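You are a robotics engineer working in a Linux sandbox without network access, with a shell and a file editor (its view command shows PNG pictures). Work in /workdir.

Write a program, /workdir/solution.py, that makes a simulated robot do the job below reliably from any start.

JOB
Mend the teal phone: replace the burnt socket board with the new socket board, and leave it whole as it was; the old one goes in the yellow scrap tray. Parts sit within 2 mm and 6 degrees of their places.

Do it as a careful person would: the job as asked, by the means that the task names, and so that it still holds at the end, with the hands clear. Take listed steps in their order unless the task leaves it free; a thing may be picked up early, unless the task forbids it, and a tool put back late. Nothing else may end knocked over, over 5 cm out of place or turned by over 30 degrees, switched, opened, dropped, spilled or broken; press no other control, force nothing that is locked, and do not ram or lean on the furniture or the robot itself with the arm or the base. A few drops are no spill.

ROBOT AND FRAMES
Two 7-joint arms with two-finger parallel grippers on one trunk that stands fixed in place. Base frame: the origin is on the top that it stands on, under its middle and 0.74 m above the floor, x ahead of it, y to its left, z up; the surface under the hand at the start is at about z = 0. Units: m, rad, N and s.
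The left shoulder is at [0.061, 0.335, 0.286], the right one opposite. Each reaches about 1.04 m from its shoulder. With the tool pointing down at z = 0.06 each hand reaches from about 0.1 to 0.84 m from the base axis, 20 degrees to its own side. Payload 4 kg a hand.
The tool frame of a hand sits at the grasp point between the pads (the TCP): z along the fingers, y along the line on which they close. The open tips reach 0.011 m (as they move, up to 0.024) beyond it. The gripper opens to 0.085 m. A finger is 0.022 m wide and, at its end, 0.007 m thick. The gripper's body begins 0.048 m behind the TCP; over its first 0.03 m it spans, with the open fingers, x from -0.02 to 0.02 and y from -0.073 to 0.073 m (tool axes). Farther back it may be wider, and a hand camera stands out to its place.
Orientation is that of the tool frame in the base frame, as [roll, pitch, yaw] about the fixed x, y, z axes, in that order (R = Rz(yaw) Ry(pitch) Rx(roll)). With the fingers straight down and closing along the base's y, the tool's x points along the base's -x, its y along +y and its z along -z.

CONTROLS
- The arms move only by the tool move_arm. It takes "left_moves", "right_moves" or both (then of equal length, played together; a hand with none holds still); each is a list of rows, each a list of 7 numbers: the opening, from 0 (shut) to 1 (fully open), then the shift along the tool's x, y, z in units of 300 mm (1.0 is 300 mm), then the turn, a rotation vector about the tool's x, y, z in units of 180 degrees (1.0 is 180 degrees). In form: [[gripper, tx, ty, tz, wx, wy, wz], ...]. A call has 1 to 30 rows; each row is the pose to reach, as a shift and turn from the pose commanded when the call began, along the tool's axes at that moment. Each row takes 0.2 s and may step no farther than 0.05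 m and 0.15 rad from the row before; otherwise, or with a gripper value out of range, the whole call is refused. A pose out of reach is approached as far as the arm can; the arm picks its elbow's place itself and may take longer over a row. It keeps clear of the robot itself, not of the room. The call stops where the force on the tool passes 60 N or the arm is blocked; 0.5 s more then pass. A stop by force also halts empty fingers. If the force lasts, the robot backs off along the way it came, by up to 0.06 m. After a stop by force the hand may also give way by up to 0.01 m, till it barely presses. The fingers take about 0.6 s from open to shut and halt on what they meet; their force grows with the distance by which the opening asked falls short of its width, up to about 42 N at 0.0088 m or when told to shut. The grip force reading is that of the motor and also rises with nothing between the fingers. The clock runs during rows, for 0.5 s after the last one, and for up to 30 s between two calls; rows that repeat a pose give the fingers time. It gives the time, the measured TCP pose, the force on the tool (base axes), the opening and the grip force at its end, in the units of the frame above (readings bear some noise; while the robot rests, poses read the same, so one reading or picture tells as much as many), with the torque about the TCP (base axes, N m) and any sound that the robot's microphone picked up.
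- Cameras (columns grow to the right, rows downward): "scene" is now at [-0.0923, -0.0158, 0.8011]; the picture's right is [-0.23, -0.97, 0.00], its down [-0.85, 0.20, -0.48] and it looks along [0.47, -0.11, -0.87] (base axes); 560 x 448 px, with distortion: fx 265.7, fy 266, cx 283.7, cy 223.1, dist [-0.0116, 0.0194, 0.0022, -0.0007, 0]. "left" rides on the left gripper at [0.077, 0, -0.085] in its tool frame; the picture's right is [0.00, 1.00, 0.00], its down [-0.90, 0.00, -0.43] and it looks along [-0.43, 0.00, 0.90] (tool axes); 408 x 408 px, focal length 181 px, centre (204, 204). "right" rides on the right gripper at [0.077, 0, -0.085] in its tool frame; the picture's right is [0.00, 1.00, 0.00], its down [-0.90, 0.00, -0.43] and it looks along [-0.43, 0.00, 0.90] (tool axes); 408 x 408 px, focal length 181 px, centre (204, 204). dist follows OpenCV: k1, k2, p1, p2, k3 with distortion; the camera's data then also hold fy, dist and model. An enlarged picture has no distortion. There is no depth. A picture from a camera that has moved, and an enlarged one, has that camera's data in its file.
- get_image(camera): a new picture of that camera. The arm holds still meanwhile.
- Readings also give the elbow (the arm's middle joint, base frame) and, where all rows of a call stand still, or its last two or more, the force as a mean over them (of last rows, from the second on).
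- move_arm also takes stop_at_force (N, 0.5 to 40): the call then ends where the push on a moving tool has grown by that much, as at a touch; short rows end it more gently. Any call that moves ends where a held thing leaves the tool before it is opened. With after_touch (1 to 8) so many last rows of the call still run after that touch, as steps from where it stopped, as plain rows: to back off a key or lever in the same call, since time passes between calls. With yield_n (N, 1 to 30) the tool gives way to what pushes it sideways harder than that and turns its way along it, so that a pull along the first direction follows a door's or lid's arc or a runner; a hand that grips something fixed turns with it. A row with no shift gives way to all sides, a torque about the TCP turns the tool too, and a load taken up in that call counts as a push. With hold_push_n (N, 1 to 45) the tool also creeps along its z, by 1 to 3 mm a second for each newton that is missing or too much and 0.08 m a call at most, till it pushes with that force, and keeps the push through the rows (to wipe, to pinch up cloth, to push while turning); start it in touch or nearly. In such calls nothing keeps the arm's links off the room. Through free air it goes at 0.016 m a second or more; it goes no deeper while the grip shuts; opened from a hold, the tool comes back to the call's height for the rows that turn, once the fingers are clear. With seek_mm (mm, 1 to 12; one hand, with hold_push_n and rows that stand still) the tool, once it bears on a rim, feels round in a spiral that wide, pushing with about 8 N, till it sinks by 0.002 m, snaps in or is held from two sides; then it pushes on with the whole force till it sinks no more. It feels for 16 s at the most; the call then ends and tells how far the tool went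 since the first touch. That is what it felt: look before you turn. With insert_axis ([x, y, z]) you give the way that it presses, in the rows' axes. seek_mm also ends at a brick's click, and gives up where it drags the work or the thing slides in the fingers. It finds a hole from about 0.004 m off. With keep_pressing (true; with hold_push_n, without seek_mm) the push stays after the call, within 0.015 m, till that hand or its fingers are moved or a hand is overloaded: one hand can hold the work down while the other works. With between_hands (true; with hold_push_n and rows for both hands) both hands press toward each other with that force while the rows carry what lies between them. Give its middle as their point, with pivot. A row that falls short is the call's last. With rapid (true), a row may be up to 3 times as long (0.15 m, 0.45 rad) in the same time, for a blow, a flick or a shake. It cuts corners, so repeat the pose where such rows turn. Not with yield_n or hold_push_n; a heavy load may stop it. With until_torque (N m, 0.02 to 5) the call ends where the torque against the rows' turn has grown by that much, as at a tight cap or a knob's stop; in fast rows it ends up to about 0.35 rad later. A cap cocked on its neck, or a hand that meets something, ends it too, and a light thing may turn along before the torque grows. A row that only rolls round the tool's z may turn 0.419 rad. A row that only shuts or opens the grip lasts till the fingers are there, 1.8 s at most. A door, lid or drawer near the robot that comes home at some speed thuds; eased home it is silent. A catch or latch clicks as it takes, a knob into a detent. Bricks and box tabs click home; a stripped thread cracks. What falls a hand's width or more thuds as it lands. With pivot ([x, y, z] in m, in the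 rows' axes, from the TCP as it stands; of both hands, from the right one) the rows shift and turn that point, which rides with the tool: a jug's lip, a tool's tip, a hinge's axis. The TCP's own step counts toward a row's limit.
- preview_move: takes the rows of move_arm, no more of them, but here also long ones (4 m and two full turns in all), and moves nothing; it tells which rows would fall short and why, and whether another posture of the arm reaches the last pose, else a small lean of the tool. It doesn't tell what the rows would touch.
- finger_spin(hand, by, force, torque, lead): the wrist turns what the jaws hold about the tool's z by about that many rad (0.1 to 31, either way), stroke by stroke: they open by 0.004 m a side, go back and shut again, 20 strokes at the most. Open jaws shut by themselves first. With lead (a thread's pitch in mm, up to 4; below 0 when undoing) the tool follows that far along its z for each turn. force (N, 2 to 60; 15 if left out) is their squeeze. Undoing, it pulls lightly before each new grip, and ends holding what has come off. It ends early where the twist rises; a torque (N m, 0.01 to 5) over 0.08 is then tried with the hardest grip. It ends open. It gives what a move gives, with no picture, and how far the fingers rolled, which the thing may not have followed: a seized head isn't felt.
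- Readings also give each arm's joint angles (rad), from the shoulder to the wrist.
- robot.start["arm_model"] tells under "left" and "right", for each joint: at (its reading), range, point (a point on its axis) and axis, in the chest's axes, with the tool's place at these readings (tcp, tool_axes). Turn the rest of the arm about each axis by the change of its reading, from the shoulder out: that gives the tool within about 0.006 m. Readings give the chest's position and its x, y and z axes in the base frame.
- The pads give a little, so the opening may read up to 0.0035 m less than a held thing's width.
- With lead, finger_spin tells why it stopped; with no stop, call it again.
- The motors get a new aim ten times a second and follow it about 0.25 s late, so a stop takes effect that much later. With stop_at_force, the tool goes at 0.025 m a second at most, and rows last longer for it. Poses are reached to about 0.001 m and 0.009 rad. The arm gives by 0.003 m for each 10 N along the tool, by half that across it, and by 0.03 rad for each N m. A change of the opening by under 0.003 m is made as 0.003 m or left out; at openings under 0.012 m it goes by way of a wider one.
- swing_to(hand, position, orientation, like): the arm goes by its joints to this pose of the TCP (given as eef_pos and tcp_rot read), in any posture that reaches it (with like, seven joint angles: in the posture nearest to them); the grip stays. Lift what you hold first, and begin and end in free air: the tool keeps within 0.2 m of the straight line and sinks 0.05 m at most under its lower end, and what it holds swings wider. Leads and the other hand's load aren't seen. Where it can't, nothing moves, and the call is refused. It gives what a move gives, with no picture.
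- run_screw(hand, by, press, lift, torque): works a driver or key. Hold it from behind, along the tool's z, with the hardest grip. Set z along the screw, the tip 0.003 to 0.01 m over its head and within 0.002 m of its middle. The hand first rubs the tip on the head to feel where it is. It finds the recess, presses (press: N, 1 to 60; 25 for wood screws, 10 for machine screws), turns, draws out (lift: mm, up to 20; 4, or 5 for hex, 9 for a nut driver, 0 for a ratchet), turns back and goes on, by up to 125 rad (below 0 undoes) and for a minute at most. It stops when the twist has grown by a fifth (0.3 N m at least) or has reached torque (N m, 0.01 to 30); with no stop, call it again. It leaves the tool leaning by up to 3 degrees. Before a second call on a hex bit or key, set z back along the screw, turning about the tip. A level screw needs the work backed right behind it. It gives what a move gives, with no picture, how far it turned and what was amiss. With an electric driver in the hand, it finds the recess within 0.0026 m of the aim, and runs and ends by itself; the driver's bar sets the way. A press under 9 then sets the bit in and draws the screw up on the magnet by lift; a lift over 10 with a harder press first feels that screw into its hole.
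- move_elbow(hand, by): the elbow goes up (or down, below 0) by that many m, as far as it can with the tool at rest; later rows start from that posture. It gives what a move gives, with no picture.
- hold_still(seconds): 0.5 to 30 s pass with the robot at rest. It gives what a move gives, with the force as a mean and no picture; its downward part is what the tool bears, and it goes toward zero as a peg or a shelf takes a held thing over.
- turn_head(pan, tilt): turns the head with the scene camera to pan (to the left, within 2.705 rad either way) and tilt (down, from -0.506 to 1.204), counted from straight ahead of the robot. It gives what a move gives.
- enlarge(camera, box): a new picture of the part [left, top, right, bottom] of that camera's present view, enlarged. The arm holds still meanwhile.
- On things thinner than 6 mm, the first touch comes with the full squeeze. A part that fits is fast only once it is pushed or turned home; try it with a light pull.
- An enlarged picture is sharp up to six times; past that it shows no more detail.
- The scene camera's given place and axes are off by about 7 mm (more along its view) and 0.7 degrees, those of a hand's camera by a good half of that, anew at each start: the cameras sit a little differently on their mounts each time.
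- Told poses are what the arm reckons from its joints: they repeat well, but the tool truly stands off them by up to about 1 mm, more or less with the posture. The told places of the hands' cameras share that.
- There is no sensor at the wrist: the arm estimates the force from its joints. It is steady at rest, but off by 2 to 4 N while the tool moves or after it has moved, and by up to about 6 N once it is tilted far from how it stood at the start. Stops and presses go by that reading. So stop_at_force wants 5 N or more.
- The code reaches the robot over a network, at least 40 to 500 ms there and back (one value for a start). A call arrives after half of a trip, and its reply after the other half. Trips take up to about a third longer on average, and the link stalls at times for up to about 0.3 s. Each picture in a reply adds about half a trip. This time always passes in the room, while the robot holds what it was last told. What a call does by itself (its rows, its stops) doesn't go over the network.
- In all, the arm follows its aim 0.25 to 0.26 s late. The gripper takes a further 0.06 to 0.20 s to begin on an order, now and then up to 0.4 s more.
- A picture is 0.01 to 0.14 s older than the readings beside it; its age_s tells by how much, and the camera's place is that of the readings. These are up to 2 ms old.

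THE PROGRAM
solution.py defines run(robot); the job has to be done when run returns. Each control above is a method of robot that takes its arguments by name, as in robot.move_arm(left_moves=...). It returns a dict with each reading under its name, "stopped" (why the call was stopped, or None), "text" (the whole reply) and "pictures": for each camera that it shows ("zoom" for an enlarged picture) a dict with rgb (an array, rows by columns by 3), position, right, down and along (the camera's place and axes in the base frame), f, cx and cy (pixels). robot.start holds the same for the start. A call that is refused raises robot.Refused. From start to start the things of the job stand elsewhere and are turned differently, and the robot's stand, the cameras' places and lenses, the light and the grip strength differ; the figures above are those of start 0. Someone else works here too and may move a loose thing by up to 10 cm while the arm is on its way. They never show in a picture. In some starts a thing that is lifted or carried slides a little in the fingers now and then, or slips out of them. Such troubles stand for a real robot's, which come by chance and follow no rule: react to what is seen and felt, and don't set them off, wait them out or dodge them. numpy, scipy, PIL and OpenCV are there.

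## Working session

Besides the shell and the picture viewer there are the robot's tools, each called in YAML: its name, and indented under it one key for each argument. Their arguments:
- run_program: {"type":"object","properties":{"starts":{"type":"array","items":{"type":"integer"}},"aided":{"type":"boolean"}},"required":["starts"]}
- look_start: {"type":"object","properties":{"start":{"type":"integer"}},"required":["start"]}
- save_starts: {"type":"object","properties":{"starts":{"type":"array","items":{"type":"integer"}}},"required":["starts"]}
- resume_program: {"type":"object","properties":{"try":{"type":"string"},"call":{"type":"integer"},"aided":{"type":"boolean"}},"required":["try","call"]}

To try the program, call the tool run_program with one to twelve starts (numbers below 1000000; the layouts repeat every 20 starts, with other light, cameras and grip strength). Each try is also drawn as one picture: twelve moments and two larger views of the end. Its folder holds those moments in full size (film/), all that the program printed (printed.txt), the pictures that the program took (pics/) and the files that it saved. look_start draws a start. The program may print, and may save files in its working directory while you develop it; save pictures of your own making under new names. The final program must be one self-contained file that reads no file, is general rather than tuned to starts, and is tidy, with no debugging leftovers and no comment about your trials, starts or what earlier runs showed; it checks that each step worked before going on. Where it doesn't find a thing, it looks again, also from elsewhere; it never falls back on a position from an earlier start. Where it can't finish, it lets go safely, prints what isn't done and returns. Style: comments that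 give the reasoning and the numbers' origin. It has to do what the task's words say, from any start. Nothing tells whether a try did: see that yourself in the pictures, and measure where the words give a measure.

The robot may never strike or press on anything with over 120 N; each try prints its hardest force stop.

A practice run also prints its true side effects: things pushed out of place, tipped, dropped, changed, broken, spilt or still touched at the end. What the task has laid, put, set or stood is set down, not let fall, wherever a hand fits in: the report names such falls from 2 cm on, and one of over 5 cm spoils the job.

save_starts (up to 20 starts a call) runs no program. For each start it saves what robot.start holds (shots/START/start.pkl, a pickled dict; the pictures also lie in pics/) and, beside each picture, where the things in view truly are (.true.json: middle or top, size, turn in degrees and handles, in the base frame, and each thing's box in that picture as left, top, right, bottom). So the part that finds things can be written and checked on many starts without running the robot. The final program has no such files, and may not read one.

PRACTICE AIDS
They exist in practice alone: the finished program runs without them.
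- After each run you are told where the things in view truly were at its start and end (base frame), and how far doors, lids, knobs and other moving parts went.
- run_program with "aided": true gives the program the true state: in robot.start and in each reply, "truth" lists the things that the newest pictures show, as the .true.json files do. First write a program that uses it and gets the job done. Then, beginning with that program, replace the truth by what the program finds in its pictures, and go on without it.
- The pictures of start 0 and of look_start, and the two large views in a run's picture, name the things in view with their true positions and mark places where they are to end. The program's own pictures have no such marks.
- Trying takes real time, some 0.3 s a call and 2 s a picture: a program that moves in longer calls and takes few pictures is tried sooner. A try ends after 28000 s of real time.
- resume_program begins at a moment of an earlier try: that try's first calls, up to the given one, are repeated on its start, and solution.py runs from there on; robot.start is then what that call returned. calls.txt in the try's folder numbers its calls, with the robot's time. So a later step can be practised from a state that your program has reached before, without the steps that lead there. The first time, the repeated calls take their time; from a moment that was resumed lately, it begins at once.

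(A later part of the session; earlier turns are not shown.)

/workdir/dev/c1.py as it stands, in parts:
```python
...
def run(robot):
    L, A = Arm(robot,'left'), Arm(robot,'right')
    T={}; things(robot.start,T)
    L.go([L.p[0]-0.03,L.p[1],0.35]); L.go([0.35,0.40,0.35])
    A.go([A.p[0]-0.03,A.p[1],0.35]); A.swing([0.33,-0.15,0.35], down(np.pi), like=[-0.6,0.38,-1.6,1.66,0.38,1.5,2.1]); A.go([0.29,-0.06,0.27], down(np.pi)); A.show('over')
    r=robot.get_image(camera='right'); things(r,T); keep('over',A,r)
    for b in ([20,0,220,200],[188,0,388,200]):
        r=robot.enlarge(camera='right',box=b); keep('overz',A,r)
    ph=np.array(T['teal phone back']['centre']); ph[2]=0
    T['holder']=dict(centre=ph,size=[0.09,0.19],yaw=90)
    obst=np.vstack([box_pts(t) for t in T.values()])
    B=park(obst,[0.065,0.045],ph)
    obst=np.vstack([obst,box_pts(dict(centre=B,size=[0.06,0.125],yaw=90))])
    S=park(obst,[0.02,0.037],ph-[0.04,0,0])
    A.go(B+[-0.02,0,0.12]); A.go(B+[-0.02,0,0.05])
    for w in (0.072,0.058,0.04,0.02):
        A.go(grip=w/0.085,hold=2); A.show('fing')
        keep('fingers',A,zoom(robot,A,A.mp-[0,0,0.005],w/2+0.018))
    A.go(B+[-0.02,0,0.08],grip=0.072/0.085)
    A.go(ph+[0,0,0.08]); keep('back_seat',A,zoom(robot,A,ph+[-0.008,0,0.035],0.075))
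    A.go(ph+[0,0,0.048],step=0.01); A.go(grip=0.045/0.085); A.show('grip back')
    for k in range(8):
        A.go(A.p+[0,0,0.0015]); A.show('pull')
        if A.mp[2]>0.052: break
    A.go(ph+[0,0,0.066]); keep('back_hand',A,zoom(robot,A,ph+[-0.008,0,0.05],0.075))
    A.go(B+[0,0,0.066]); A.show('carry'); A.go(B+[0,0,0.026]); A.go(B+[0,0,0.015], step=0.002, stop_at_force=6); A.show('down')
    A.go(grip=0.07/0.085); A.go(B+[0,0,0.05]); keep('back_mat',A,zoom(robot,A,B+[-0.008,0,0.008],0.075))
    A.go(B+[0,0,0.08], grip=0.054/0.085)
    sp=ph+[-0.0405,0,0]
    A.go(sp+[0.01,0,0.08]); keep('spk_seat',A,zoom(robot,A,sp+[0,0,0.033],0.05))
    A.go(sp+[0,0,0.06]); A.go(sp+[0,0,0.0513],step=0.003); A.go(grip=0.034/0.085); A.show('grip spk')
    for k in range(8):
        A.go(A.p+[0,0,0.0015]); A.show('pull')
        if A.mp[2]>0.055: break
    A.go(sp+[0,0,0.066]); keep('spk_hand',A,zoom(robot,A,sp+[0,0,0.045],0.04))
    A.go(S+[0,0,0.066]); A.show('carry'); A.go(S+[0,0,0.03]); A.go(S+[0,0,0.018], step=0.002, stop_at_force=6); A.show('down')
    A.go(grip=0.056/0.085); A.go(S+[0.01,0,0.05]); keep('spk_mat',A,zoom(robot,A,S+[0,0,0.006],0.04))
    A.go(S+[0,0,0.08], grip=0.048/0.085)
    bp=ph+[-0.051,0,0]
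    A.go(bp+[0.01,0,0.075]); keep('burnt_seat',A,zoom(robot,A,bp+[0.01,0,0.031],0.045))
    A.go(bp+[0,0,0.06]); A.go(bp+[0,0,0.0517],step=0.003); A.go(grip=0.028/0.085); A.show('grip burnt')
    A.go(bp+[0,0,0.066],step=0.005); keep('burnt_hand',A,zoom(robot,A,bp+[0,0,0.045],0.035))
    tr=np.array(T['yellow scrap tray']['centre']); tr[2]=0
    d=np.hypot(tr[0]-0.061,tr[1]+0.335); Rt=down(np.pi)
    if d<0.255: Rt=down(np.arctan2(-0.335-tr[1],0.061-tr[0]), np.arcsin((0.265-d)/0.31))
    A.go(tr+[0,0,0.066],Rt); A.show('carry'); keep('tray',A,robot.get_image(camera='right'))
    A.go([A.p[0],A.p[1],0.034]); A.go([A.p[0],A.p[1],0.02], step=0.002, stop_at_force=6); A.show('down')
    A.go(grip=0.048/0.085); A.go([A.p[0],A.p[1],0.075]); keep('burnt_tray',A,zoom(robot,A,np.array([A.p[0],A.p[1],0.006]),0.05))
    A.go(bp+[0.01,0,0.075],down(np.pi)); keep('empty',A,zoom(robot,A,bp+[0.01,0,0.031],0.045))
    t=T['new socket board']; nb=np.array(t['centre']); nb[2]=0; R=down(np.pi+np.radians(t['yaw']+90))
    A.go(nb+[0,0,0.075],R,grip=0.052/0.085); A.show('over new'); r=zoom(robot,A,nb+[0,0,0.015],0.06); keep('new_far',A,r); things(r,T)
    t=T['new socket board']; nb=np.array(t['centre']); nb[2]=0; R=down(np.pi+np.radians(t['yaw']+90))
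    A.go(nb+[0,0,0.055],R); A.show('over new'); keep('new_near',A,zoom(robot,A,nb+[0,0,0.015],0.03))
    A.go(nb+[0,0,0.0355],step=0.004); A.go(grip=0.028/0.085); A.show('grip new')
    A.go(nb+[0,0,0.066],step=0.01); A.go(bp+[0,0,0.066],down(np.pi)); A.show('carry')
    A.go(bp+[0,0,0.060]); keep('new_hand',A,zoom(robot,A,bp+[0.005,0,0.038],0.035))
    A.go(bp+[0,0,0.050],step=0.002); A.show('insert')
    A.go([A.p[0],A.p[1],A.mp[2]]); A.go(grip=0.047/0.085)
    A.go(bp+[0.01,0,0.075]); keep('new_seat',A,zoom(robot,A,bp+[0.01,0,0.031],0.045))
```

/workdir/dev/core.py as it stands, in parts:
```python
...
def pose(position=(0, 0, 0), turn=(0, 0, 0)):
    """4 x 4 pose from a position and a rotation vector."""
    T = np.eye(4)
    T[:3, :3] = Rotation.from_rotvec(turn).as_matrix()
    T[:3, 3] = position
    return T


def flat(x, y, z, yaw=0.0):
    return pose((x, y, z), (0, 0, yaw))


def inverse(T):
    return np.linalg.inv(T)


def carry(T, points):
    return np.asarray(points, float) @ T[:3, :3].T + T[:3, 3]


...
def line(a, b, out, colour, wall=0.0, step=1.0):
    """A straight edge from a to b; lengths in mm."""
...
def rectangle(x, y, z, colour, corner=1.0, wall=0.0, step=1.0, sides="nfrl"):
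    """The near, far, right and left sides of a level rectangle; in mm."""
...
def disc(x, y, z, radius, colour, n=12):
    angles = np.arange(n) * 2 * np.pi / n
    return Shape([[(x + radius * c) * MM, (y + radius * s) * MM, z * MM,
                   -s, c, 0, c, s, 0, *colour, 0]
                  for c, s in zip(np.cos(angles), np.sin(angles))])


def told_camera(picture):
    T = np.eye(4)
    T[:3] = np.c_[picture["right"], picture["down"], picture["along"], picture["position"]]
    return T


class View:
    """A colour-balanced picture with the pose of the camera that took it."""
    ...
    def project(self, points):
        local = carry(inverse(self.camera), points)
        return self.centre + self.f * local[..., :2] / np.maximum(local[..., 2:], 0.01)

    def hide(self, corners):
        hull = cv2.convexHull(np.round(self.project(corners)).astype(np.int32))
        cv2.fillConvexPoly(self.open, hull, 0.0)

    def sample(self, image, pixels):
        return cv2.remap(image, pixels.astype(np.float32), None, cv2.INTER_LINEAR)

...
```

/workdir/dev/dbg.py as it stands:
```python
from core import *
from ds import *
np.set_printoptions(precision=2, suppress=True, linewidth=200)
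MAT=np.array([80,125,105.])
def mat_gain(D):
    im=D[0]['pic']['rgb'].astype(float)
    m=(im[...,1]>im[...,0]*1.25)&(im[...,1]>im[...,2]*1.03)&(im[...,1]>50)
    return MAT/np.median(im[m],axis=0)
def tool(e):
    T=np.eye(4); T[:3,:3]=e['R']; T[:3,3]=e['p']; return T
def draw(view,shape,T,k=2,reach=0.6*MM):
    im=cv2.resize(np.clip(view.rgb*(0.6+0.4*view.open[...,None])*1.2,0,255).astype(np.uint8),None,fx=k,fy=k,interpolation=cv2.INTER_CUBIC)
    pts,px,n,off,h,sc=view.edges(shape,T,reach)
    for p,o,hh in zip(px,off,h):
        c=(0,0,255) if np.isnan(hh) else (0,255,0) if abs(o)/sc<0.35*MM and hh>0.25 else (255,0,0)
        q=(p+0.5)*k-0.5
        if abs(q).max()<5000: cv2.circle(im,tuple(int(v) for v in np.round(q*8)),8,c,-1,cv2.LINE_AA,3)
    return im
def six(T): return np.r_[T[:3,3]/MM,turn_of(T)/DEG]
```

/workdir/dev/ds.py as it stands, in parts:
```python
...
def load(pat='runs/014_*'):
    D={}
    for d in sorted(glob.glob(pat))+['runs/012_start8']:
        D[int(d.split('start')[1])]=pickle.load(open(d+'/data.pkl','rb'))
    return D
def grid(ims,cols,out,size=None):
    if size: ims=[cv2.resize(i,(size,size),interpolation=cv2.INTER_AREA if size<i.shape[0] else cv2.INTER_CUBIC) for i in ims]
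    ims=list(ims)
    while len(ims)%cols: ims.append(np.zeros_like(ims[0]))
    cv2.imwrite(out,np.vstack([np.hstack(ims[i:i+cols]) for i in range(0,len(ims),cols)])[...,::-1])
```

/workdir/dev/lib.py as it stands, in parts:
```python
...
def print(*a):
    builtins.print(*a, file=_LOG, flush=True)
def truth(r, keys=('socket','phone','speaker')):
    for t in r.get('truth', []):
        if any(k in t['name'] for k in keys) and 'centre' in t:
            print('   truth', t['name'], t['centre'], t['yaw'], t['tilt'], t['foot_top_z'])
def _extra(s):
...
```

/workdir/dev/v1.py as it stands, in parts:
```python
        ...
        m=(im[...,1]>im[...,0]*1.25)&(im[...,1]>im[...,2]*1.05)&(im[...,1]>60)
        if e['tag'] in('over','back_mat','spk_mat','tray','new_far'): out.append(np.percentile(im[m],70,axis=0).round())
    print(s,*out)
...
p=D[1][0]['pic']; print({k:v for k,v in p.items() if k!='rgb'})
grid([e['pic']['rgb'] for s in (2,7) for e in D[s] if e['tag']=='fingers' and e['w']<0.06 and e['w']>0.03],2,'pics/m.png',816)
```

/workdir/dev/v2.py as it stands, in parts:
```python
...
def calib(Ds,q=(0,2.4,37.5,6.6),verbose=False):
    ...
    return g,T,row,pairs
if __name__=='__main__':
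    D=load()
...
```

```bash
cd /workdir; export PYTHONPATH=dev:$PYTHONPATH; cat > dev/v3.py <<'E'
from v2 import *
import pickle
D=load(); Q=(0.1,2.4,37.4,6.55)
C={s:calib(D[s],Q)[:2] for s in D}
def entry(s,tag): return [e for e in D[s] if e['tag']==tag][-1]
def view(s,tag):
    e=entry(s,tag); g,T=C[s]; return View(e['pic'],told_camera(e['pic'])@inverse(T),g)
def truth(s,tag,name):
    for t in entry(s,tag)['truth']:
        if t['name']==name and 'centre' in t: return flat(*t['centre'][:2],t['foot_top_z'][1],np.radians(t['yaw']+90))
def rect(v,T,x,y,res=0.1,z=0):
    X,Y=np.meshgrid(np.arange(x[0],x[1],res),np.arange(y[0],y[1],res),indexing='ij')
    P=np.stack([X,Y,0*X+z],-1)*MM
    return v.sample(v.rgb,v.project(carry(T,P)))
def ruled(im,x,y,res=0.1,gain=1.5,every=5):
    im=np.clip(im*gain,0,255).astype(np.uint8).copy()
    for a in np.arange(np.ceil(x[0]/every)*every,x[1],every):
        r=int(round((a-x[0])/res)); im[r,::4]=(255,255,0); cv2.putText(im,'%d'%a,(0,r-2),0,0.4,(255,255,0))
    for a in np.arange(np.ceil(y[0]/every)*every,y[1],every):
        c=int(round((a-y[0])/res)); im[::4,c]=(255,255,0); cv2.putText(im,'%d'%a,(c+2,10),0,0.4,(255,255,0))
    return im
TEAL=np.array([-1,0,1])/60
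if __name__=='__main__':
    print({t['name'] for s in D for e in D[s] for t in e['truth']})
    BACK=rectangle((-62,62),(-29,29),0,TEAL,corner=10,wall=8,step=2)
    ims=[]
    for tag in ('back_seat','back_mat'):
      rows=[]
      for s in D:
        T0=truth(s,tag,'teal phone back'); v=view(s,tag)
        T,q=fit([(v,BACK)],T0,[3*MM]*3+[3*DEG]*3,np.array([3,2,1,0.6])*MM)
        rows.append(np.r_[six(inverse(T0)@T),q])
        if s in (2,7): ims.append(ruled(rect(v,T,(-75,75),(-40,40),0.15),(-75,75),(-40,40),0.15))
      print(tag); print(np.array(rows)); print(np.mean(rows,0),np.std(rows,0))
    grid(ims,4,'pics/m.png')
E
python3 dev/v3.py
```

```text
{'blue metal sleeve', 'steel assembly stand', 'black cell holder', 'burnt socket board', 'teal phone back', 'white cell spacer', 'new socket board', 'orange dust cap', 'purple round cell', 'leaflet', 'pencil', 'loudspeaker module', 'grey top cap', 'small parts board', 'yellow scrap tray'}
back_seat
[[-0.7   0.01 -0.19 -0.35  0.44  0.17  0.95]
 [ 0.83 -0.06 -0.06  0.27  1.18  0.02  1.  ]
 [ 0.74 -0.38  0.22 -0.46 -0.11 -0.05  1.  ]
 [ 0.07  0.08 -0.17  0.01  0.79  0.02  0.96]
 [-0.23 -0.35 -0.21  0.79  0.39  0.03  0.96]
 [-0.38  0.16  0.27  0.04  0.18 -0.02  0.99]
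 [-0.29 -0.03 -0.2   0.09  0.54  0.    0.99]
 [-0.07  0.53 -0.3  -0.23  0.84 -0.11  0.99]
 [ 0.23 -0.05  0.52 -0.39  0.59  0.1   0.97]
 [-0.    0.82 -0.4   0.03  0.62 -0.01  0.99]]
[ 0.02  0.07 -0.05 -0.02  0.55  0.02  0.98] [0.45 0.35 0.28 0.35 0.34 0.07 0.02]
back_mat
[[-0.42 -0.05 -0.26  0.11  0.17  0.14  1.  ]
 [ 0.96 -0.26 -0.25  0.01  0.75  0.04  1.  ]
 [ 1.    0.17  0.09 -0.46 -0.23 -0.03  1.  ]
 [ 0.46 -0.23 -0.7  -0.15  0.45  0.04  1.  ]
 [ 0.8   0.08 -0.4   0.15  0.4   0.11  0.97]
 [ 0.44  0.32  0.03 -0.07 -0.1  -0.    1.  ]
 [-0.55 -0.22 -0.37  0.04  0.21 -0.03  1.  ]
 [ 0.59  0.68 -0.16 -0.12  0.63 -0.08  1.  ]
 [ 0.84 -0.55  0.06  0.02  0.63  0.12  1.  ]
 [ 0.1   0.76 -1.1   0.35  0.48 -0.    1.  ]]
[ 0.42  0.07 -0.31 -0.01  0.34  0.03  1.  ] [0.52 0.4  0.35 0.2  0.3  0.07 0.01]
```

View /workdir/pics/m.png

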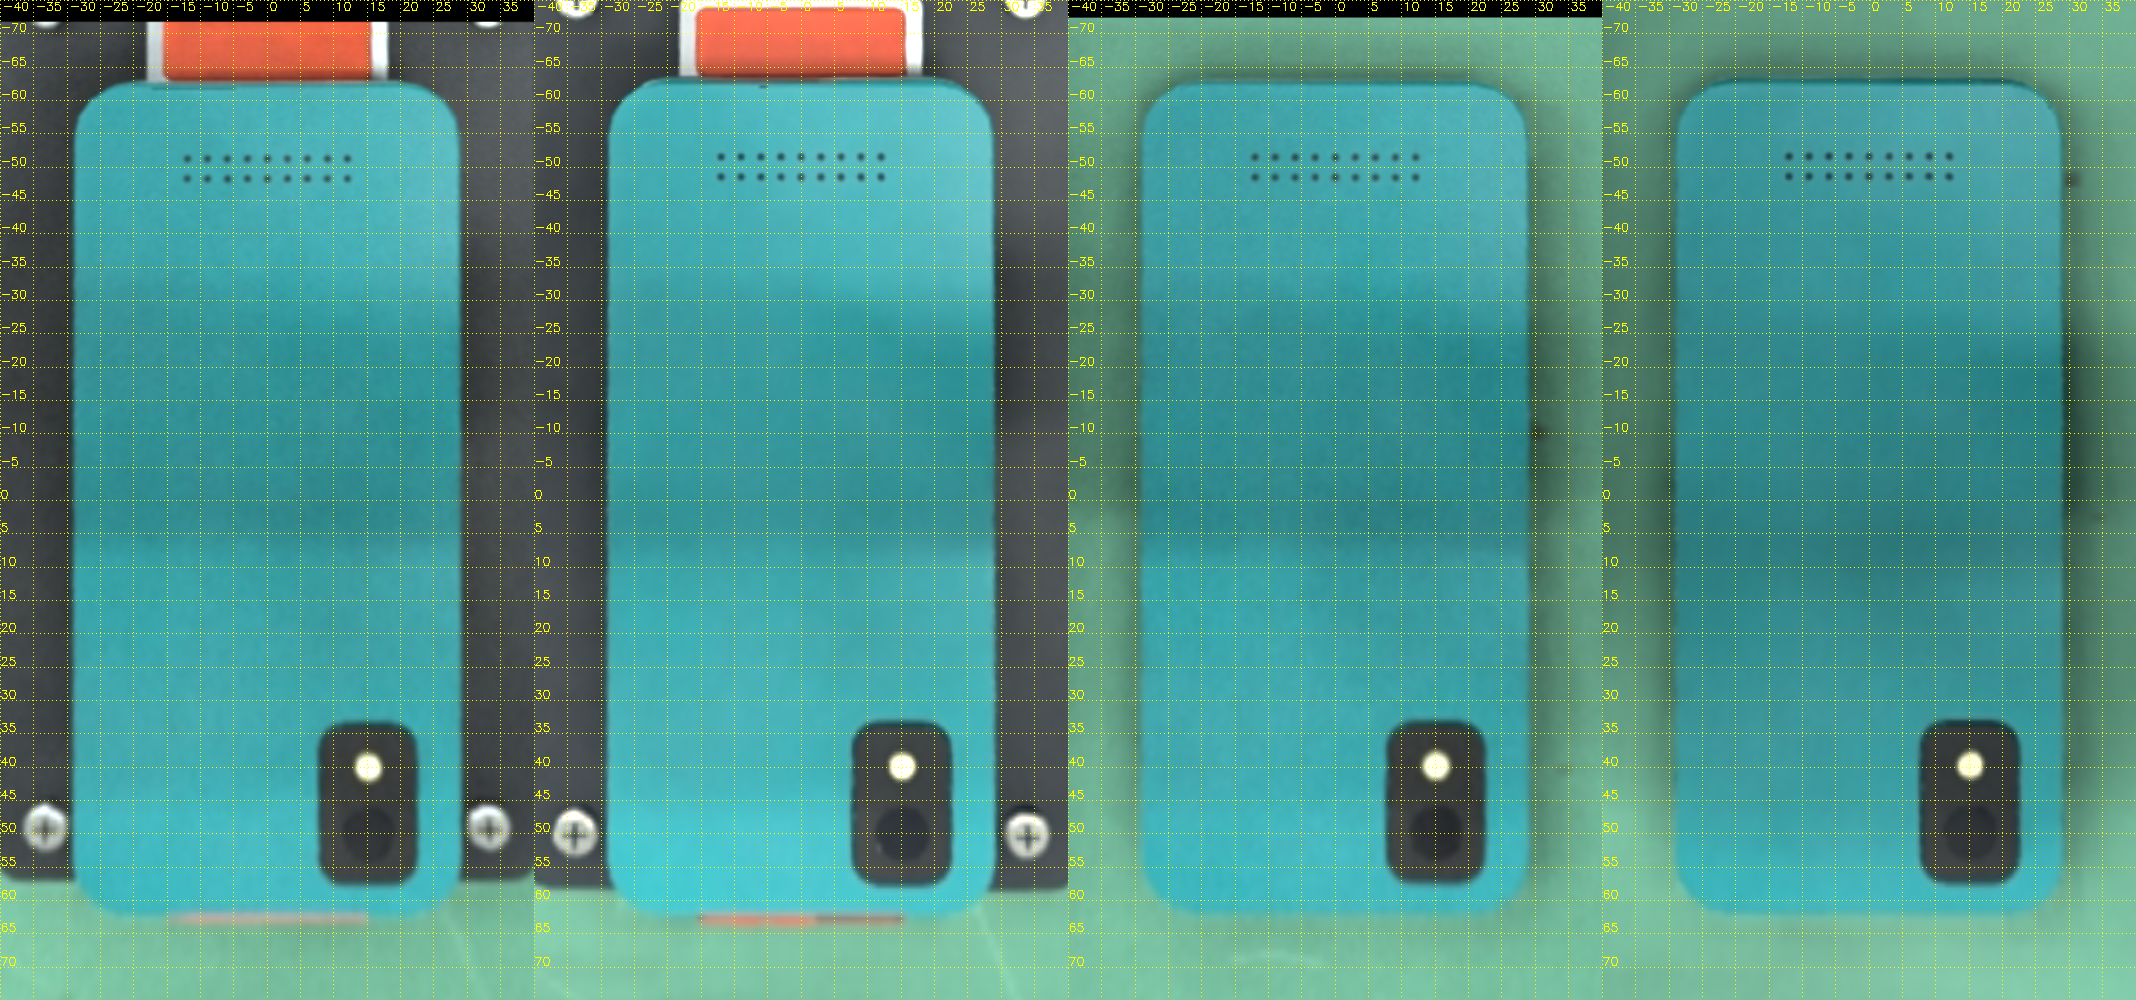

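```bash
cd /workdir; export PYTHONPATH=dev:$PYTHONPATH; cat > dev/v4.py <<'E'
from v3 import *
BACK=rectangle((-62,62),(-29,29),0,TEAL,corner=10,wall=8,step=2)
PH={}
for s in D:
    T0=truth(s,'back_seat','teal phone back')
    PH[s]=fit([(view(s,'back_seat'),BACK)],T0,[3*MM]*3+[0.05*DEG]*2+[3*DEG],np.array([3,2,1,0.6])*MM)[0]
if __name__=='__main__':
    def avg(tag,x,y,z,res,ss=None,base=None):
        return ruled(np.median([rect(view(s,tag),PH[s] if base is None else base(s),x,y,res,z) for s in (ss or D)],0),x,y,res,gain=1.6)
    x=(-95,0); y=(-45,45)
    grid([avg('spk_seat',x,y,-2,0.1),avg('burnt_seat',x,y,-3,0.1)],2,'pics/m.png')
    x=(-62,-38); y=(-25,25)
    grid([avg('new_seat',x,y,-3,0.05,[1]),avg('new_seat',x,y,-5,0.05,[1]),avg('new_seat',x,y,-3,0.05,[8]),avg('empty',x,y,-6,0.05),avg('burnt_seat',x,y,-3,0.05,[8]),avg('burnt_seat',x,y,-5,0.05,[8])],2,'pics/m2.png')
E
python3 dev/v4.py
```

```text
(no output)
```

View /workdir/pics/m.png

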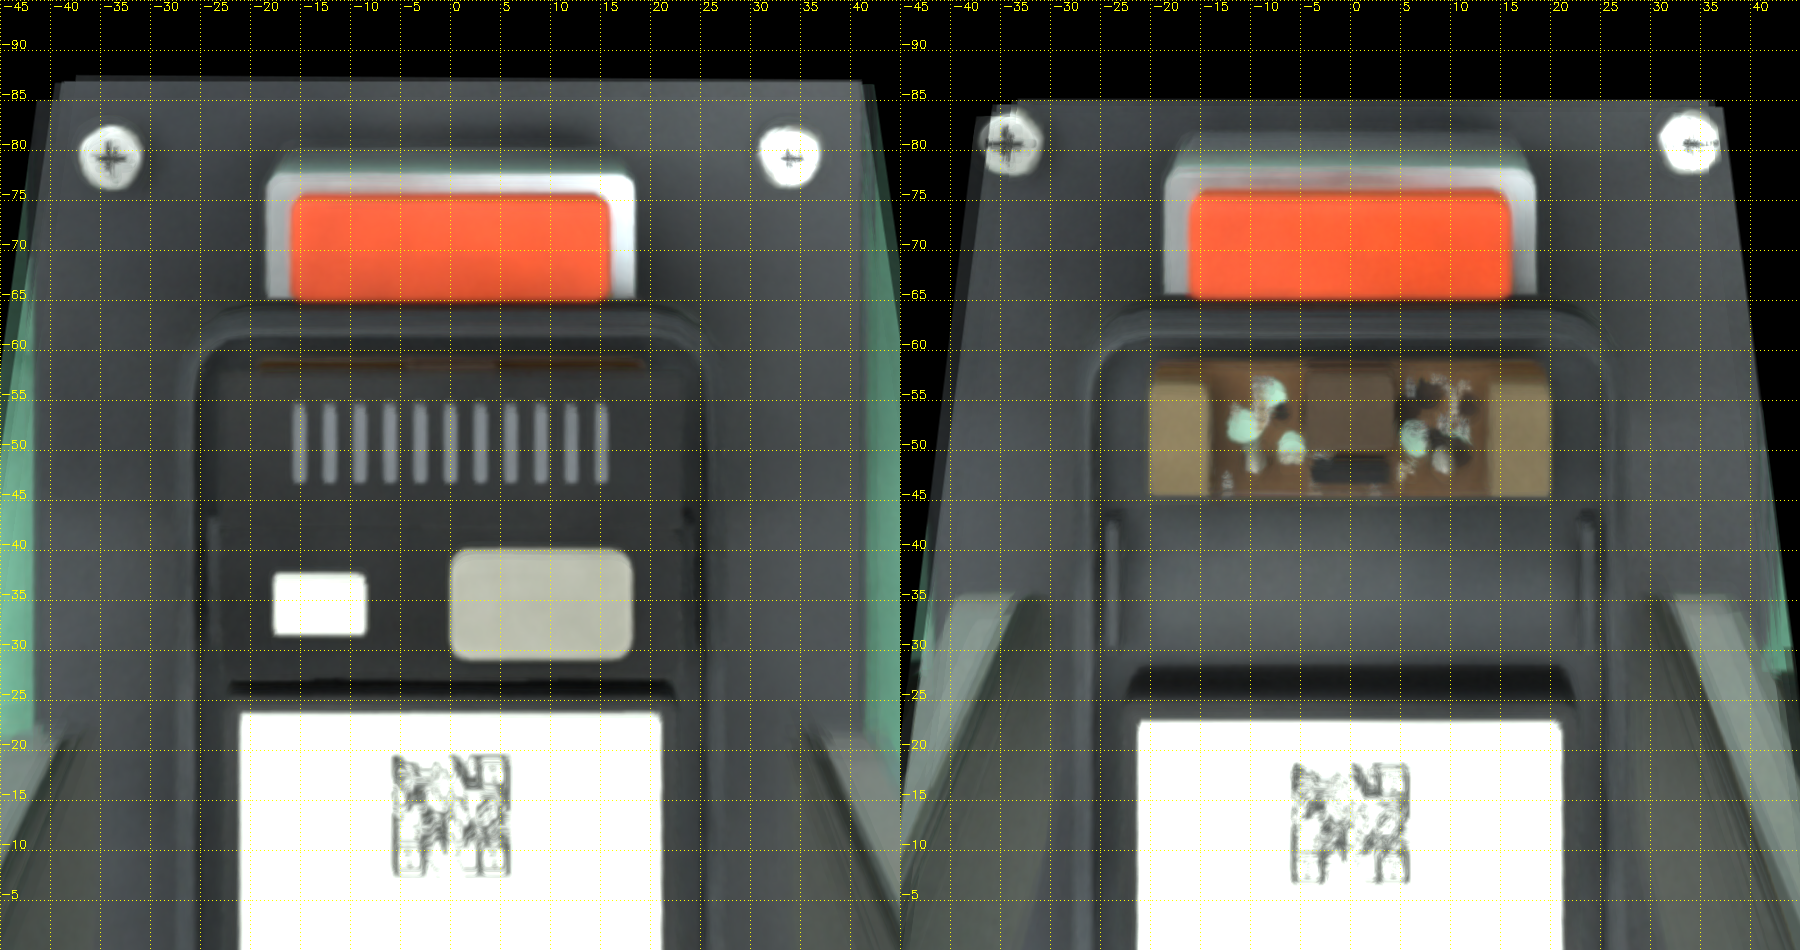

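View /workdir/pics/m2.png

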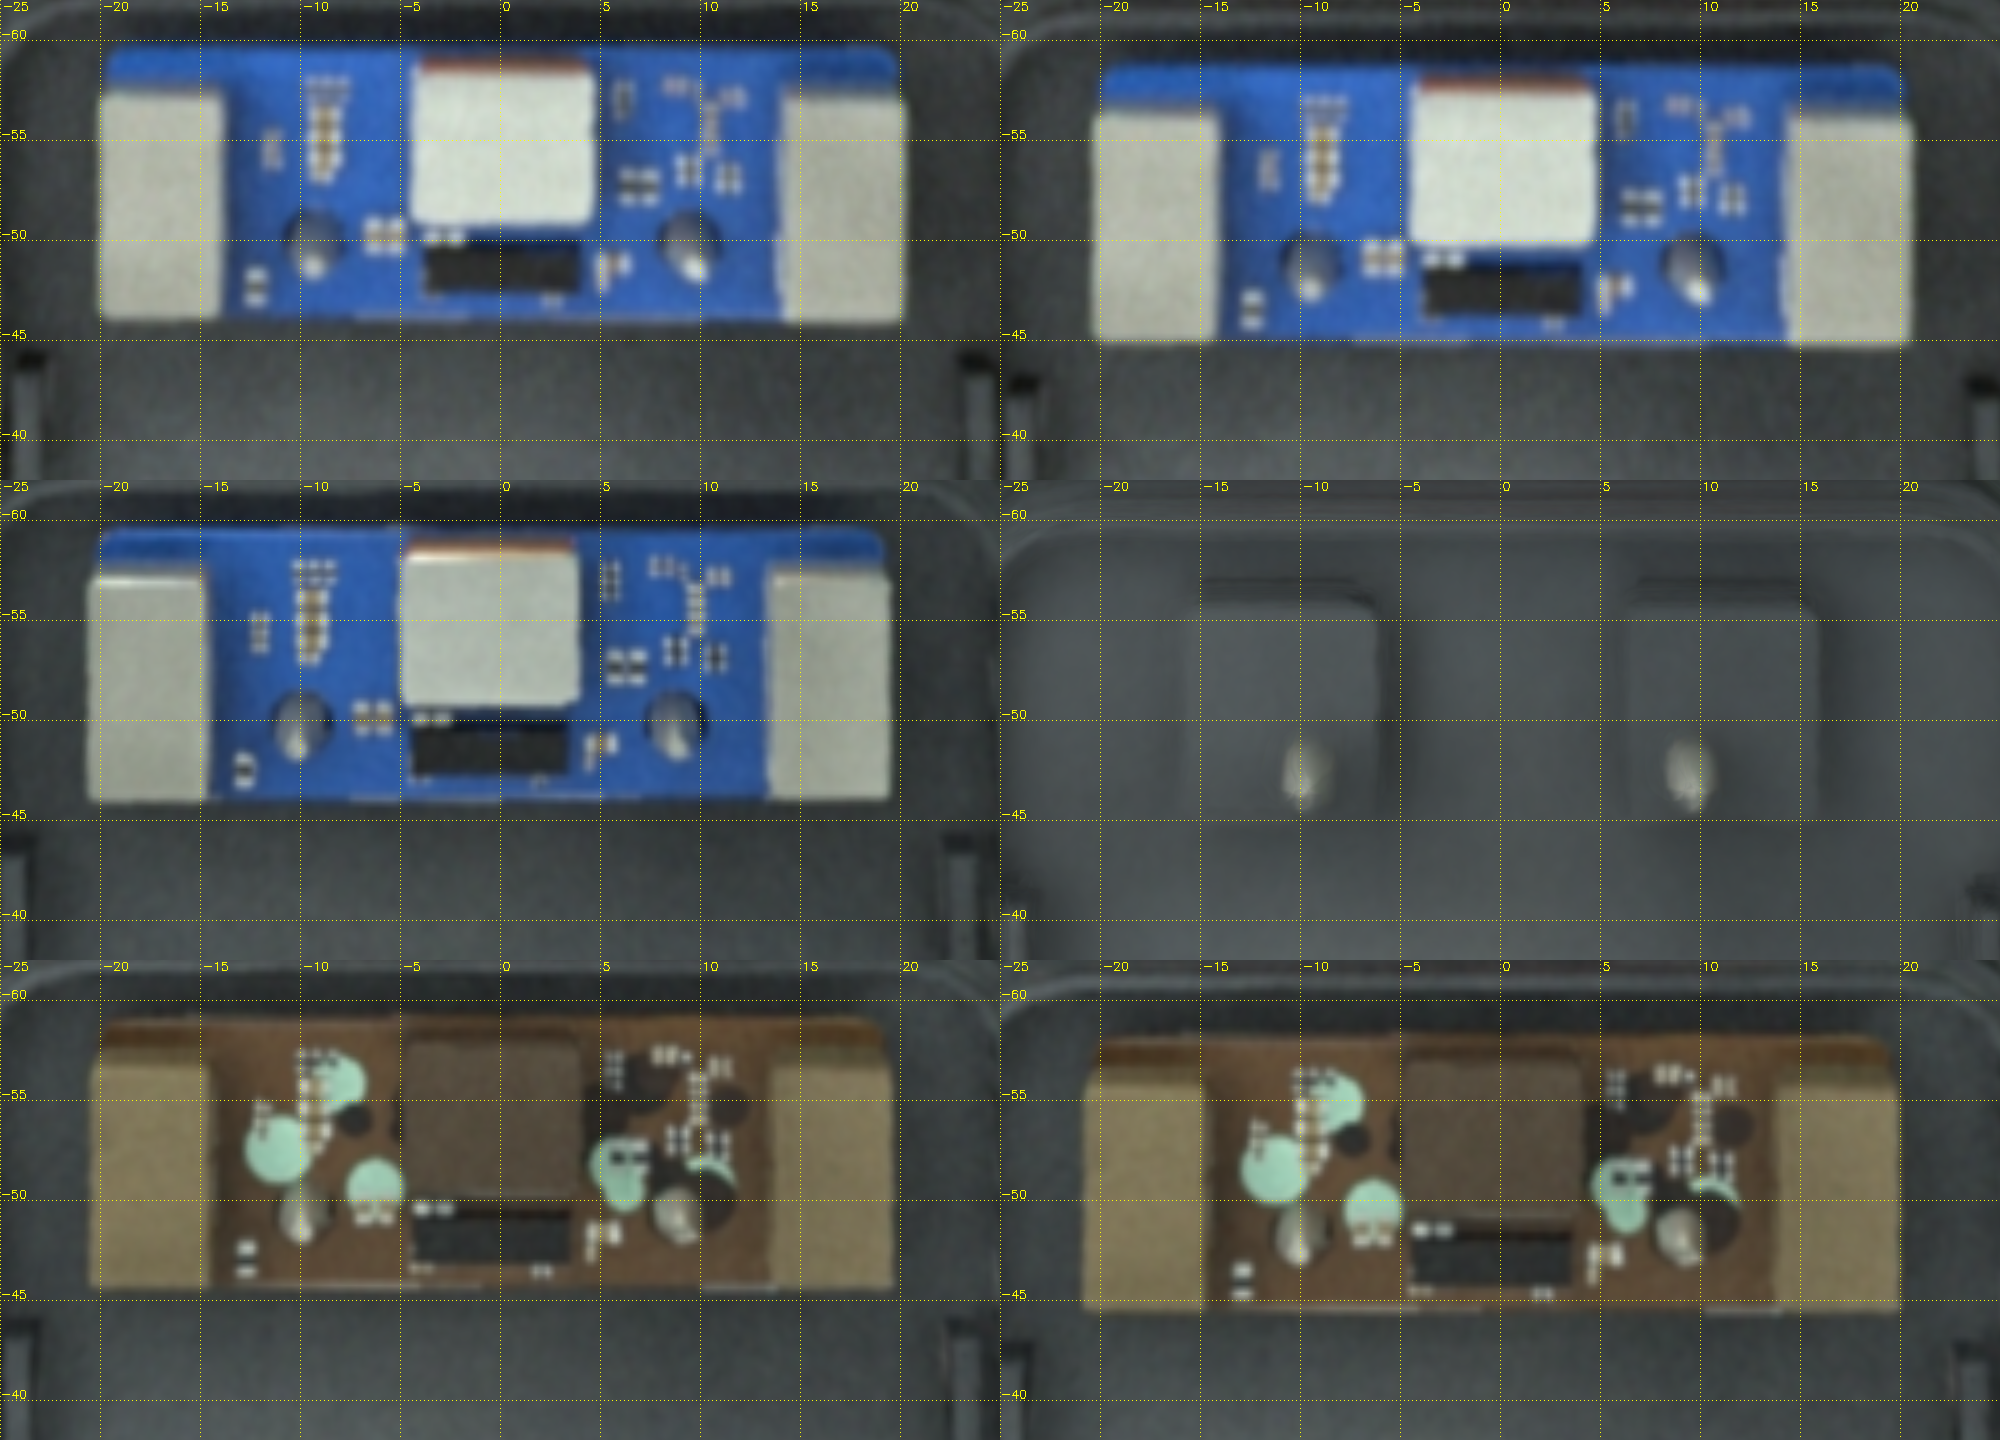

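```bash
cd /workdir; export PYTHONPATH=dev:$PYTHONPATH; cat > dev/v5.py <<'E'
from v4 import *
def hide_fingers(v,e):
    w=e['w']*1000; z=ext(w); Tt=tool(e)
    for s in (1,-1):
        box=[(x,s*y,zz) for x in(-11.5,11.5) for y,zz in ((w/2-0.2,z),(w/2+7,z),(w/2+30,z-15),(w/2-0.2,z-60),(w/2+40,z-60))]
        v.hide(carry(Tt,np.array(box)*MM))
def V(s,tag):
    v=view(s,tag); hide_fingers(v,entry(s,tag)); return v
def report(parts,jobs,spread,reaches=(2,1,0.6,0.6)):
    S=sum(parts[1:],parts[0]); ids=np.concatenate([[i]*len(p.rows) for i,p in enumerate(parts)])
    rows=[];res=[];hs=[]
    for views,T0 in jobs:
        T,q=fit([(v,S) for v in views],T0,spread,np.array(reaches)*MM)
        r,h=fit.last; I=np.tile(ids,len(views))
        rows.append(np.r_[six(inverse(T0)@T),q]); res.append([np.median(r[(I==k)&(h>0.25)])/MM for k in range(len(parts))]); hs.append([np.nanmedian(h[I==k]) for k in range(len(parts))])
    print('  pose',np.mean(rows,0),'sd',np.std(rows,0),'minq',round(np.min(rows,0)[-1],2)); print('  res ',np.nanmean(res,0)); print('  sd  ',np.nanstd(res,0)); print('  hmin',np.nanmin(hs,0))
    return np.array(rows)
def sides(*a,**k): return [rectangle(*a,**{**k,'sides':c}) for c in k.get('sides','nfrl')]
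RED=np.array([1,-1,0])/80; GREY=np.ones(3)/3
if __name__=='__main__':
    tags=['back_seat','spk_seat','burnt_seat','empty','spk_hand','burnt_hand']
    jobs=[([V(s,t) for t in tags],PH[s]) for s in D]
    fl=[1e-5]*3
    print('pad'); report(sides((-74.5,-63.5),(-16.7,16.7),-7,RED,corner=2,sides='nrl'),jobs,[3*MM]*3+fl)
    print('pad far'); report(sides((-74.5,-63.5),(-16.7,16.7),-7,RED,corner=2,sides='f'),[(v[1:],T) for v,T in jobs],[3*MM]*3+fl)
    for y in (-41,41):
        print('screw',y); report([disc(-74,y,-27,3.7,GREY/50)],jobs,[3*MM]*3+fl,(4,2,1,0.6))
    print('label'); report(sides((-23.7,10),(-21,21),-2,GREY/70,sides='nrl'),[(v[1:4]+v[5:],T) for v,T in jobs],[3*MM]*3+fl)
E
python3 dev/v5.py
```

```text
pad
  pose [ 0.62 -0.11 -1.27  0.   -0.   -0.    0.85] sd [0.42 0.23 0.97 0.   0.   0.   0.06] minq 0.72
  res  [0.05 0.07 0.14]
  sd   [0.05 0.09 0.23]
  hmin [0.53 0.85 0.85]
pad far
  pose [ 1.07 -0.   -1.87 -0.   -0.    0.    0.98] sd [0.54 0.   0.76 0.   0.   0.   0.06] minq 0.8
  res  [0.01]
  sd   [0.02]
  hmin [0.61]
screw -41
  pose [-0.44  1.02  2.5  -0.    0.   -0.    0.9 ] sd [0.5  0.37 0.86 0.   0.   0.   0.08] minq 0.69
  res  [0.01]
  sd   [0.03]
  hmin [1.39]
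screw 41
  pose [-0.42 -0.79  1.19  0.    0.    0.    0.78] sd [0.45 0.29 1.41 0.   0.   0.   0.05] minq 0.71
  res  [-0.12]
  sd   [0.04]
  hmin [1.84]
label
  pose [ 0.04 -0.05  0.06 -0.    0.   -0.    0.96] sd [0.42 0.25 0.53 0.   0.   0.   0.09] minq 0.69
  res  [-0.01  0.01  0.02]
  sd   [0.02 0.03 0.06]
  hmin [1.6  1.72 1.7 ]
```

```bash
cd /workdir; export PYTHONPATH=dev:$PYTHONPATH; cat > dev/v6.py <<'E'
from v5 import *
fl=[1e-5]*3
def inhand(s,tag,drop,dx=0):
    e=entry(s,tag); Tt=tool(e)@pose(turn=(0,np.pi,0)); return Tt@pose((dx,0,-drop))
HOLDER=sides((-74,-62.5),(-16.9,16.9),-8.3,RED,corner=2)+[disc(-74.4,y,-25,3.6,GREY/50) for y in(-40,40)]
LABEL=sides((-23.7,10),(-21,21),-2,GREY/70,sides='nrl')
slits=[rectangle((-12.7,-4.7),(y-0.7,y+0.7),0,GREY/25,corner=0.7,step=1.7,sides='rl') for y in range(-15,16,3)]
ends=[rectangle((-12.7,-4.7),(y-0.7,y+0.7),0,GREY/25,corner=0.5,sides=c) for c in 'nf' for y in range(-15,16,3)]
S_=lambda l:sum(l[1:],l[0])
SPK=[S_(slits),S_(ends[:11]),S_(ends[11:])]+sides((4.3,10.4),(-17.7,-8.3),0,GREY/50)+sides((1.8,12.9),(0,18.2),0,GREY/50,corner=2)
BLUE=np.array([-0.7,-0.3,1])/55
NEW=[line((-6.8,-18,-2),(-6.8,-6,-2),(-1,0,0),BLUE,wall=1)+line((-6.8,18,-2),(-6.8,6,-2),(-1,0,0),BLUE,wall=1),
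     line((6.7,-13,-2),(6.7,-6,-2),(1,0,0),BLUE)+line((6.7,13,-2),(6.7,6,-2),(1,0,0),BLUE),
     line((-4.5,-14,0),(5,-14,0),(0,-1,0),BLUE)+line((-4.5,14,0),(5,14,0),(0,1,0),BLUE),
     line((-5.5,-15,0),(-5.5,-19,0),(1,0,0),BLUE)+line((-5.5,15,0),(-5.5,19,0),(1,0,0),BLUE),
     rectangle((-7,0.7),(-4.5,4.5),0,-BLUE,sides='rl'),rectangle((-7,0.7),(-4.5,4.5),0,GREY/60,sides='f'),
     line((5.5,-15,0),(5.5,-19,0),(1,0,0),GREY/40)+line((5.5,15,0),(5.5,19,0),(1,0,0),GREY/40),
     line((-4.5,-20,0),(4.5,-20,0),(0,-1,0),GREY/40)+line((-4.5,20,0),(4.5,20,0),(0,1,0),GREY/40)]
BROWN=np.array([1,0,-1])/22
OLD=[line((-6.8,-18,-2),(-6.8,-6,-2),(-1,0,0),BROWN,wall=1)+line((-6.8,18,-2),(-6.8,6,-2),(-1,0,0),BROWN,wall=1),
     line((6.7,-13,-2),(6.7,-6,-2),(1,0,0),BROWN)+line((6.7,13,-2),(6.7,6,-2),(1,0,0),BROWN),
     line((-4.5,-14,0),(5,-14,0),(0,1,0),GREY/18)+line((-4.5,14,0),(5,14,0),(0,-1,0),GREY/18),
     line((-5.5,-15,0),(-5.5,-19,0),(-1,0,0),GREY/18)+line((-5.5,15,0),(-5.5,19,0),(-1,0,0),GREY/18),
     line((5.5,-15,0),(5.5,-19,0),(1,0,0),BROWN)+line((5.5,15,0),(5.5,19,0),(1,0,0),BROWN),
     line((-4.5,-20,0),(4.5,-20,0),(0,-1,0),BROWN)+line((-4.5,20,0),(4.5,20,0),(0,1,0),BROWN)]
if __name__=='__main__':
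    sp=[2*MM]*3+[0.1*DEG]*2+[3*DEG]; fr=[2*MM]*3+[3*DEG]*3
    for t in ('back_seat','back_hand','spk_seat','spk_hand','burnt_seat','empty','new_hand','new_seat'):
        print('phone',t); report(HOLDER+(LABEL if 'back' not in t else []),[([V(s,t)],PH[s]) for s in D],sp)
    print('spk seat'); report(SPK,[([V(s,'spk_seat')],PH[s]@flat(-42*MM,0,-2*MM)) for s in D],sp,(1.2,1,0.6,0.6))
    print('spk seat free'); report(SPK,[([V(s,'spk_seat')],PH[s]@flat(-42*MM,0,-2*MM)) for s in D],fr,(1.2,1,0.6,0.6))
    print('spk hand'); report(SPK,[([V(s,'spk_hand')],inhand(s,'spk_hand',18.5*MM,-1.5*MM)) for s in D],fr,(1.2,1,0.6,0.6))
    print('spk mat'); report(SPK,[([V(s,'spk_mat')],truth(s,'spk_mat','loudspeaker module')) for s in D],sp,(1.2,1,0.6,0.6))
    ok=[s for s in D if s]
    print('new seat'); report(NEW,[([V(s,'new_seat')],PH[s]@flat(-51*MM,0,-3*MM)) for s in ok],sp)
    print('new hand'); print(report(NEW,[([V(s,'new_hand')],inhand(s,'new_hand',19.7*MM)) for s in ok],fr))
    for t in('new_far','new_near'):
        print(t); report(NEW[:6],[([V(s,t)],truth(s,t,'new socket board')) for s in D],sp)
    print('old seat'); report(OLD,[([V(s,'burnt_seat')],PH[s]@flat(-51*MM,0,-3*MM)) for s in D],sp)
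    print('old hand'); report(OLD,[([V(s,'burnt_hand')],inhand(s,'burnt_hand',19.7*MM)) for s in D],fr)
E
python3 dev/v6.py
```

```text
phone back_seat
  pose [ 0.69 -0.22 -0.91 -0.   -0.   -0.18  0.87] sd [0.17 0.45 0.67 0.   0.   0.38 0.04] minq 0.78
  res  [-0.01 -0.   -0.03 -0.06 -0.27 -0.3 ]
  sd   [0.06 0.08 0.04 0.15 0.23 0.27]
  hmin [0.93 0.78 0.8  0.84 0.   0.  ]
phone back_hand
  pose [ 0.47 -0.02 -1.4  -0.   -0.    0.07  0.89] sd [0.43 0.27 0.32 0.   0.   0.21 0.08] minq 0.74
  res  [-0.13 -0.09  0.02  0.02 -0.27 -0.33]
  sd   [0.05 0.12 0.05 0.05 0.16 0.21]
  hmin [0.91 0.51 0.76 0.78 1.85 1.03]
phone spk_seat
  pose [ 0.05 -0.    0.01 -0.01 -0.01  0.08  0.98] sd [0.36 0.21 0.24 0.   0.01 0.03 0.01] minq 0.97
  res  [-0.14 -0.15 -0.14 -0.05  0.07 -0.22 -0.    0.04  0.04]
  sd   [0.04 0.06 0.04 0.02 0.05 0.07 0.02 0.03 0.03]
  hmin [0.69 0.59 0.84 0.89 1.44 1.84 1.62 1.71 1.65]
phone spk_hand
  pose [-0.13 -0.05 -0.06 -0.   -0.01  0.01  0.68] sd [0.42 0.25 0.25 0.   0.01 0.02 0.03] minq 0.64
  res  [-0.12 -0.05 -0.08 -0.08  0.29 -0.08  0.02  0.03  0.03]
  sd   [0.15 0.07 0.04 0.05 0.11 0.13 0.37 0.02 0.02]
  hmin [0.49 0.6  0.85 0.79 1.29 2.48 0.02 1.79 1.77]
phone burnt_seat
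  pose [-0.05 -0.1   0.12 -0.01 -0.01  0.05  0.97] sd [0.39 0.28 0.33 0.   0.01 0.03 0.05] minq 0.82
  res  [-0.12 -0.17 -0.13 -0.06  0.14 -0.08 -0.02  0.01  0.  ]
  sd   [0.07 0.12 0.05 0.04 0.1  0.1  0.02 0.02 0.02]
  hmin [0.54 0.66 0.93 0.87 1.24 1.73 1.74 1.87 1.82]
phone empty
  pose [-0.03 -0.07  0.25 -0.   -0.01  0.05  0.98] sd [0.36 0.37 0.29 0.01 0.01 0.05 0.03] minq 0.89
  res  [-0.15 -0.16 -0.12 -0.07  0.14 -0.04 -0.03  0.01 -0.  ]
  sd   [0.08 0.07 0.05 0.05 0.08 0.1  0.02 0.02 0.02]
  hmin [0.53 0.64 0.87 0.84 1.19 1.82 1.63 1.77 1.76]
phone new_hand
  pose [-0.46 -0.02  0.35 -0.   -0.03 -0.03  0.94] sd [0.5  0.22 0.52 0.   0.01 0.05 0.05] minq 0.83
  res  [ 0.02 -0.12 -0.09 -0.2  -0.14 -0.11 -0.05 -0.04 -0.05]
  sd   [0.25 0.11 0.03 0.15 0.18 0.13 0.03 0.04 0.05]
  hmin [0.32 0.48 0.73 0.66 0.99 1.96 1.4  1.65 1.64]
phone new_seat
  pose [-0.17 -0.03  0.21 -0.   -0.02  0.04  0.98] sd [0.43 0.28 0.44 0.   0.01 0.04 0.03] minq 0.9
  res  [-0.15 -0.14 -0.13 -0.08  0.15 -0.07 -0.04  0.   -0.  ]
  sd   [0.12 0.05 0.05 0.04 0.05 0.08 0.03 0.03 0.03]
  hmin [0.51 0.64 0.86 0.83 1.15 1.68 1.62 1.79 1.79]
spk seat
  pose [-0.08 -0.04  0.53 -0.   -0.   -0.09  1.  ] sd [0.4  0.21 0.17 0.   0.   0.04 0.  ] minq 1.0
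  res  [-0.05  0.02  0.05  0.05  0.06 -0.1  -0.08  0.05  0.02  0.04 -0.05]
  sd   [0.01 0.02 0.02 0.04 0.03 0.02 0.03 0.02 0.03 0.02 0.02]
  hmin [1.59 1.62 1.65 2.33 2.27 2.27 2.17 1.39 1.43 1.38 1.42]
spk seat free
  pose [-0.08 -0.04  0.52 -0.28 -0.09 -0.16  1.  ] sd [0.41 0.21 0.13 0.1  0.28 0.05 0.  ] minq 1.0
  res  [-0.05  0.01  0.05  0.06  0.04 -0.13 -0.06  0.04  0.02  0.03 -0.03]
  sd   [0.01 0.01 0.02 0.04 0.03 0.03 0.02 0.01 0.01 0.02 0.01]
  hmin [1.59 1.62 1.65 2.32 2.28 2.26 2.18 1.4  1.43 1.38 1.42]
spk hand
  pose [-0.06 -0.06  0.54 -0.31  0.09 -0.2   0.94] sd [0.66 0.19 0.36 0.2  0.33 0.12 0.19] minq 0.38
  res  [-0.06  0.02  0.13  0.02  0.01 -0.17 -0.1   0.03  0.02  0.01 -0.03]
  sd   [0.01 0.01 0.23 0.02 0.02 0.02 0.04 0.02 0.01 0.01 0.01]
  hmin [1.23 0.83 0.1  0.02 0.   0.68 0.86 0.   0.   1.7  1.77]
spk mat
  pose [ 0.19  0.01  0.42 -0.    0.   -0.05  1.  ] sd [0.56 0.27 0.37 0.   0.   0.1  0.  ] minq 1.0
  res  [-0.06  0.02  0.05  0.02  0.04 -0.12 -0.11  0.04  0.01  0.03 -0.07]
  sd   [0.01 0.03 0.02 0.03 0.03 0.02 0.03 0.02 0.02 0.02 0.01]
  hmin [1.49 1.51 1.48 2.08 2.18 2.15 2.04 1.4  1.59 1.5  1.36]
new seat
  pose [ 0.08 -0.09 -0.06 -0.    0.01  0.14  0.93] sd [0.47 0.33 0.25 0.   0.   0.44 0.01] minq 0.93
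  res  [-0.05 -0.15 -0.08 -0.67  0.09  0.03 -0.    0.09]
  sd   [0.02 0.03 0.04 0.03 0.04 0.04 0.02 0.02]
  hmin [0.87 0.85 0.66 0.   0.78 1.18 1.52 1.49]
new hand
  pose [ 0.05  0.05  0.81  0.06  1.39 -0.04  0.9 ] sd [0.93 0.21 0.88 0.86 0.44 0.31 0.02] minq 0.85
  res  [ 0.01 -0.06  0.     nan  0.1   0.05  0.07   nan]
  sd   [0.01 0.02 0.01  nan 0.04 0.03 0.02  nan]
  hmin [0.73 0.41 0.43 0.   0.37 1.74 0.92  nan]
[[-0.21  0.21  1.25  1.31  1.2   0.    0.85]
 [-0.01 -0.05  0.52 -0.45  1.46 -0.03  0.91]
 [-1.51 -0.18  0.15 -0.65  1.63  0.6   0.9 ]
 [ 1.2   0.19  0.76 -0.63  1.76 -0.12  0.9 ]
 [-0.26  0.06  0.17  0.    0.37  0.    0.9 ]
 [ 1.51  0.12  1.6   1.04  1.06 -0.2   0.91]
 [-0.44 -0.37  0.55  0.46  1.58 -0.23  0.91]
 [ 0.96  0.17  2.72  0.85  1.5  -0.62  0.91]
 [-0.79  0.33 -0.42 -1.39  1.94  0.22  0.89]]
new_far
  pose [ 0.55  0.02 -1.15 -0.    0.01  0.01  0.9 ] sd [0.77 0.34 0.47 0.   0.   0.34 0.02] minq 0.82
  res  [-0.04 -0.11 -0.01 -0.82  0.18  0.09]
  sd   [0.02 0.04 0.02 0.04 0.08 0.08]
  hmin [0.78 0.98 0.64 0.   0.55 1.28]
new_near
  pose [ 0.59 -0.02 -0.4  -0.    0.01  0.05  0.91] sd [0.43 0.27 0.31 0.   0.   0.28 0.  ] minq 0.91
  res  [-0.06 -0.19  0.05 -0.75  0.09  0.  ]
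  sd   [0.01 0.05 0.02 0.01 0.04 0.01]
  hmin [0.71 0.9  0.53 0.   0.46 1.36]
old seat
  pose [ 0.04 -0.15  0.28  0.    0.01 -0.    0.98] sd [0.42 0.26 0.2  0.   0.   0.09 0.03] minq 0.9
  res  [-0.11 -0.17 -0.08  0.1  -0.02  0.03]
  sd   [0.04 0.06 0.03 0.05 0.03 0.02]
  hmin [0.92 0.9  1.17 1.22 0.92 0.95]
old hand
  pose [ 0.38 -0.18 -0.34  0.05  1.69 -0.05  0.77] sd [0.41 0.38 0.47 0.27 0.41 0.16 0.05] minq 0.66
  res  [-0.01 -0.04  0.02  0.41  0.04   nan]
  sd   [0.   0.02 0.02 0.03 0.02  nan]
  hmin [0.74 0.57 0.11 0.43 0.55  nan]
```

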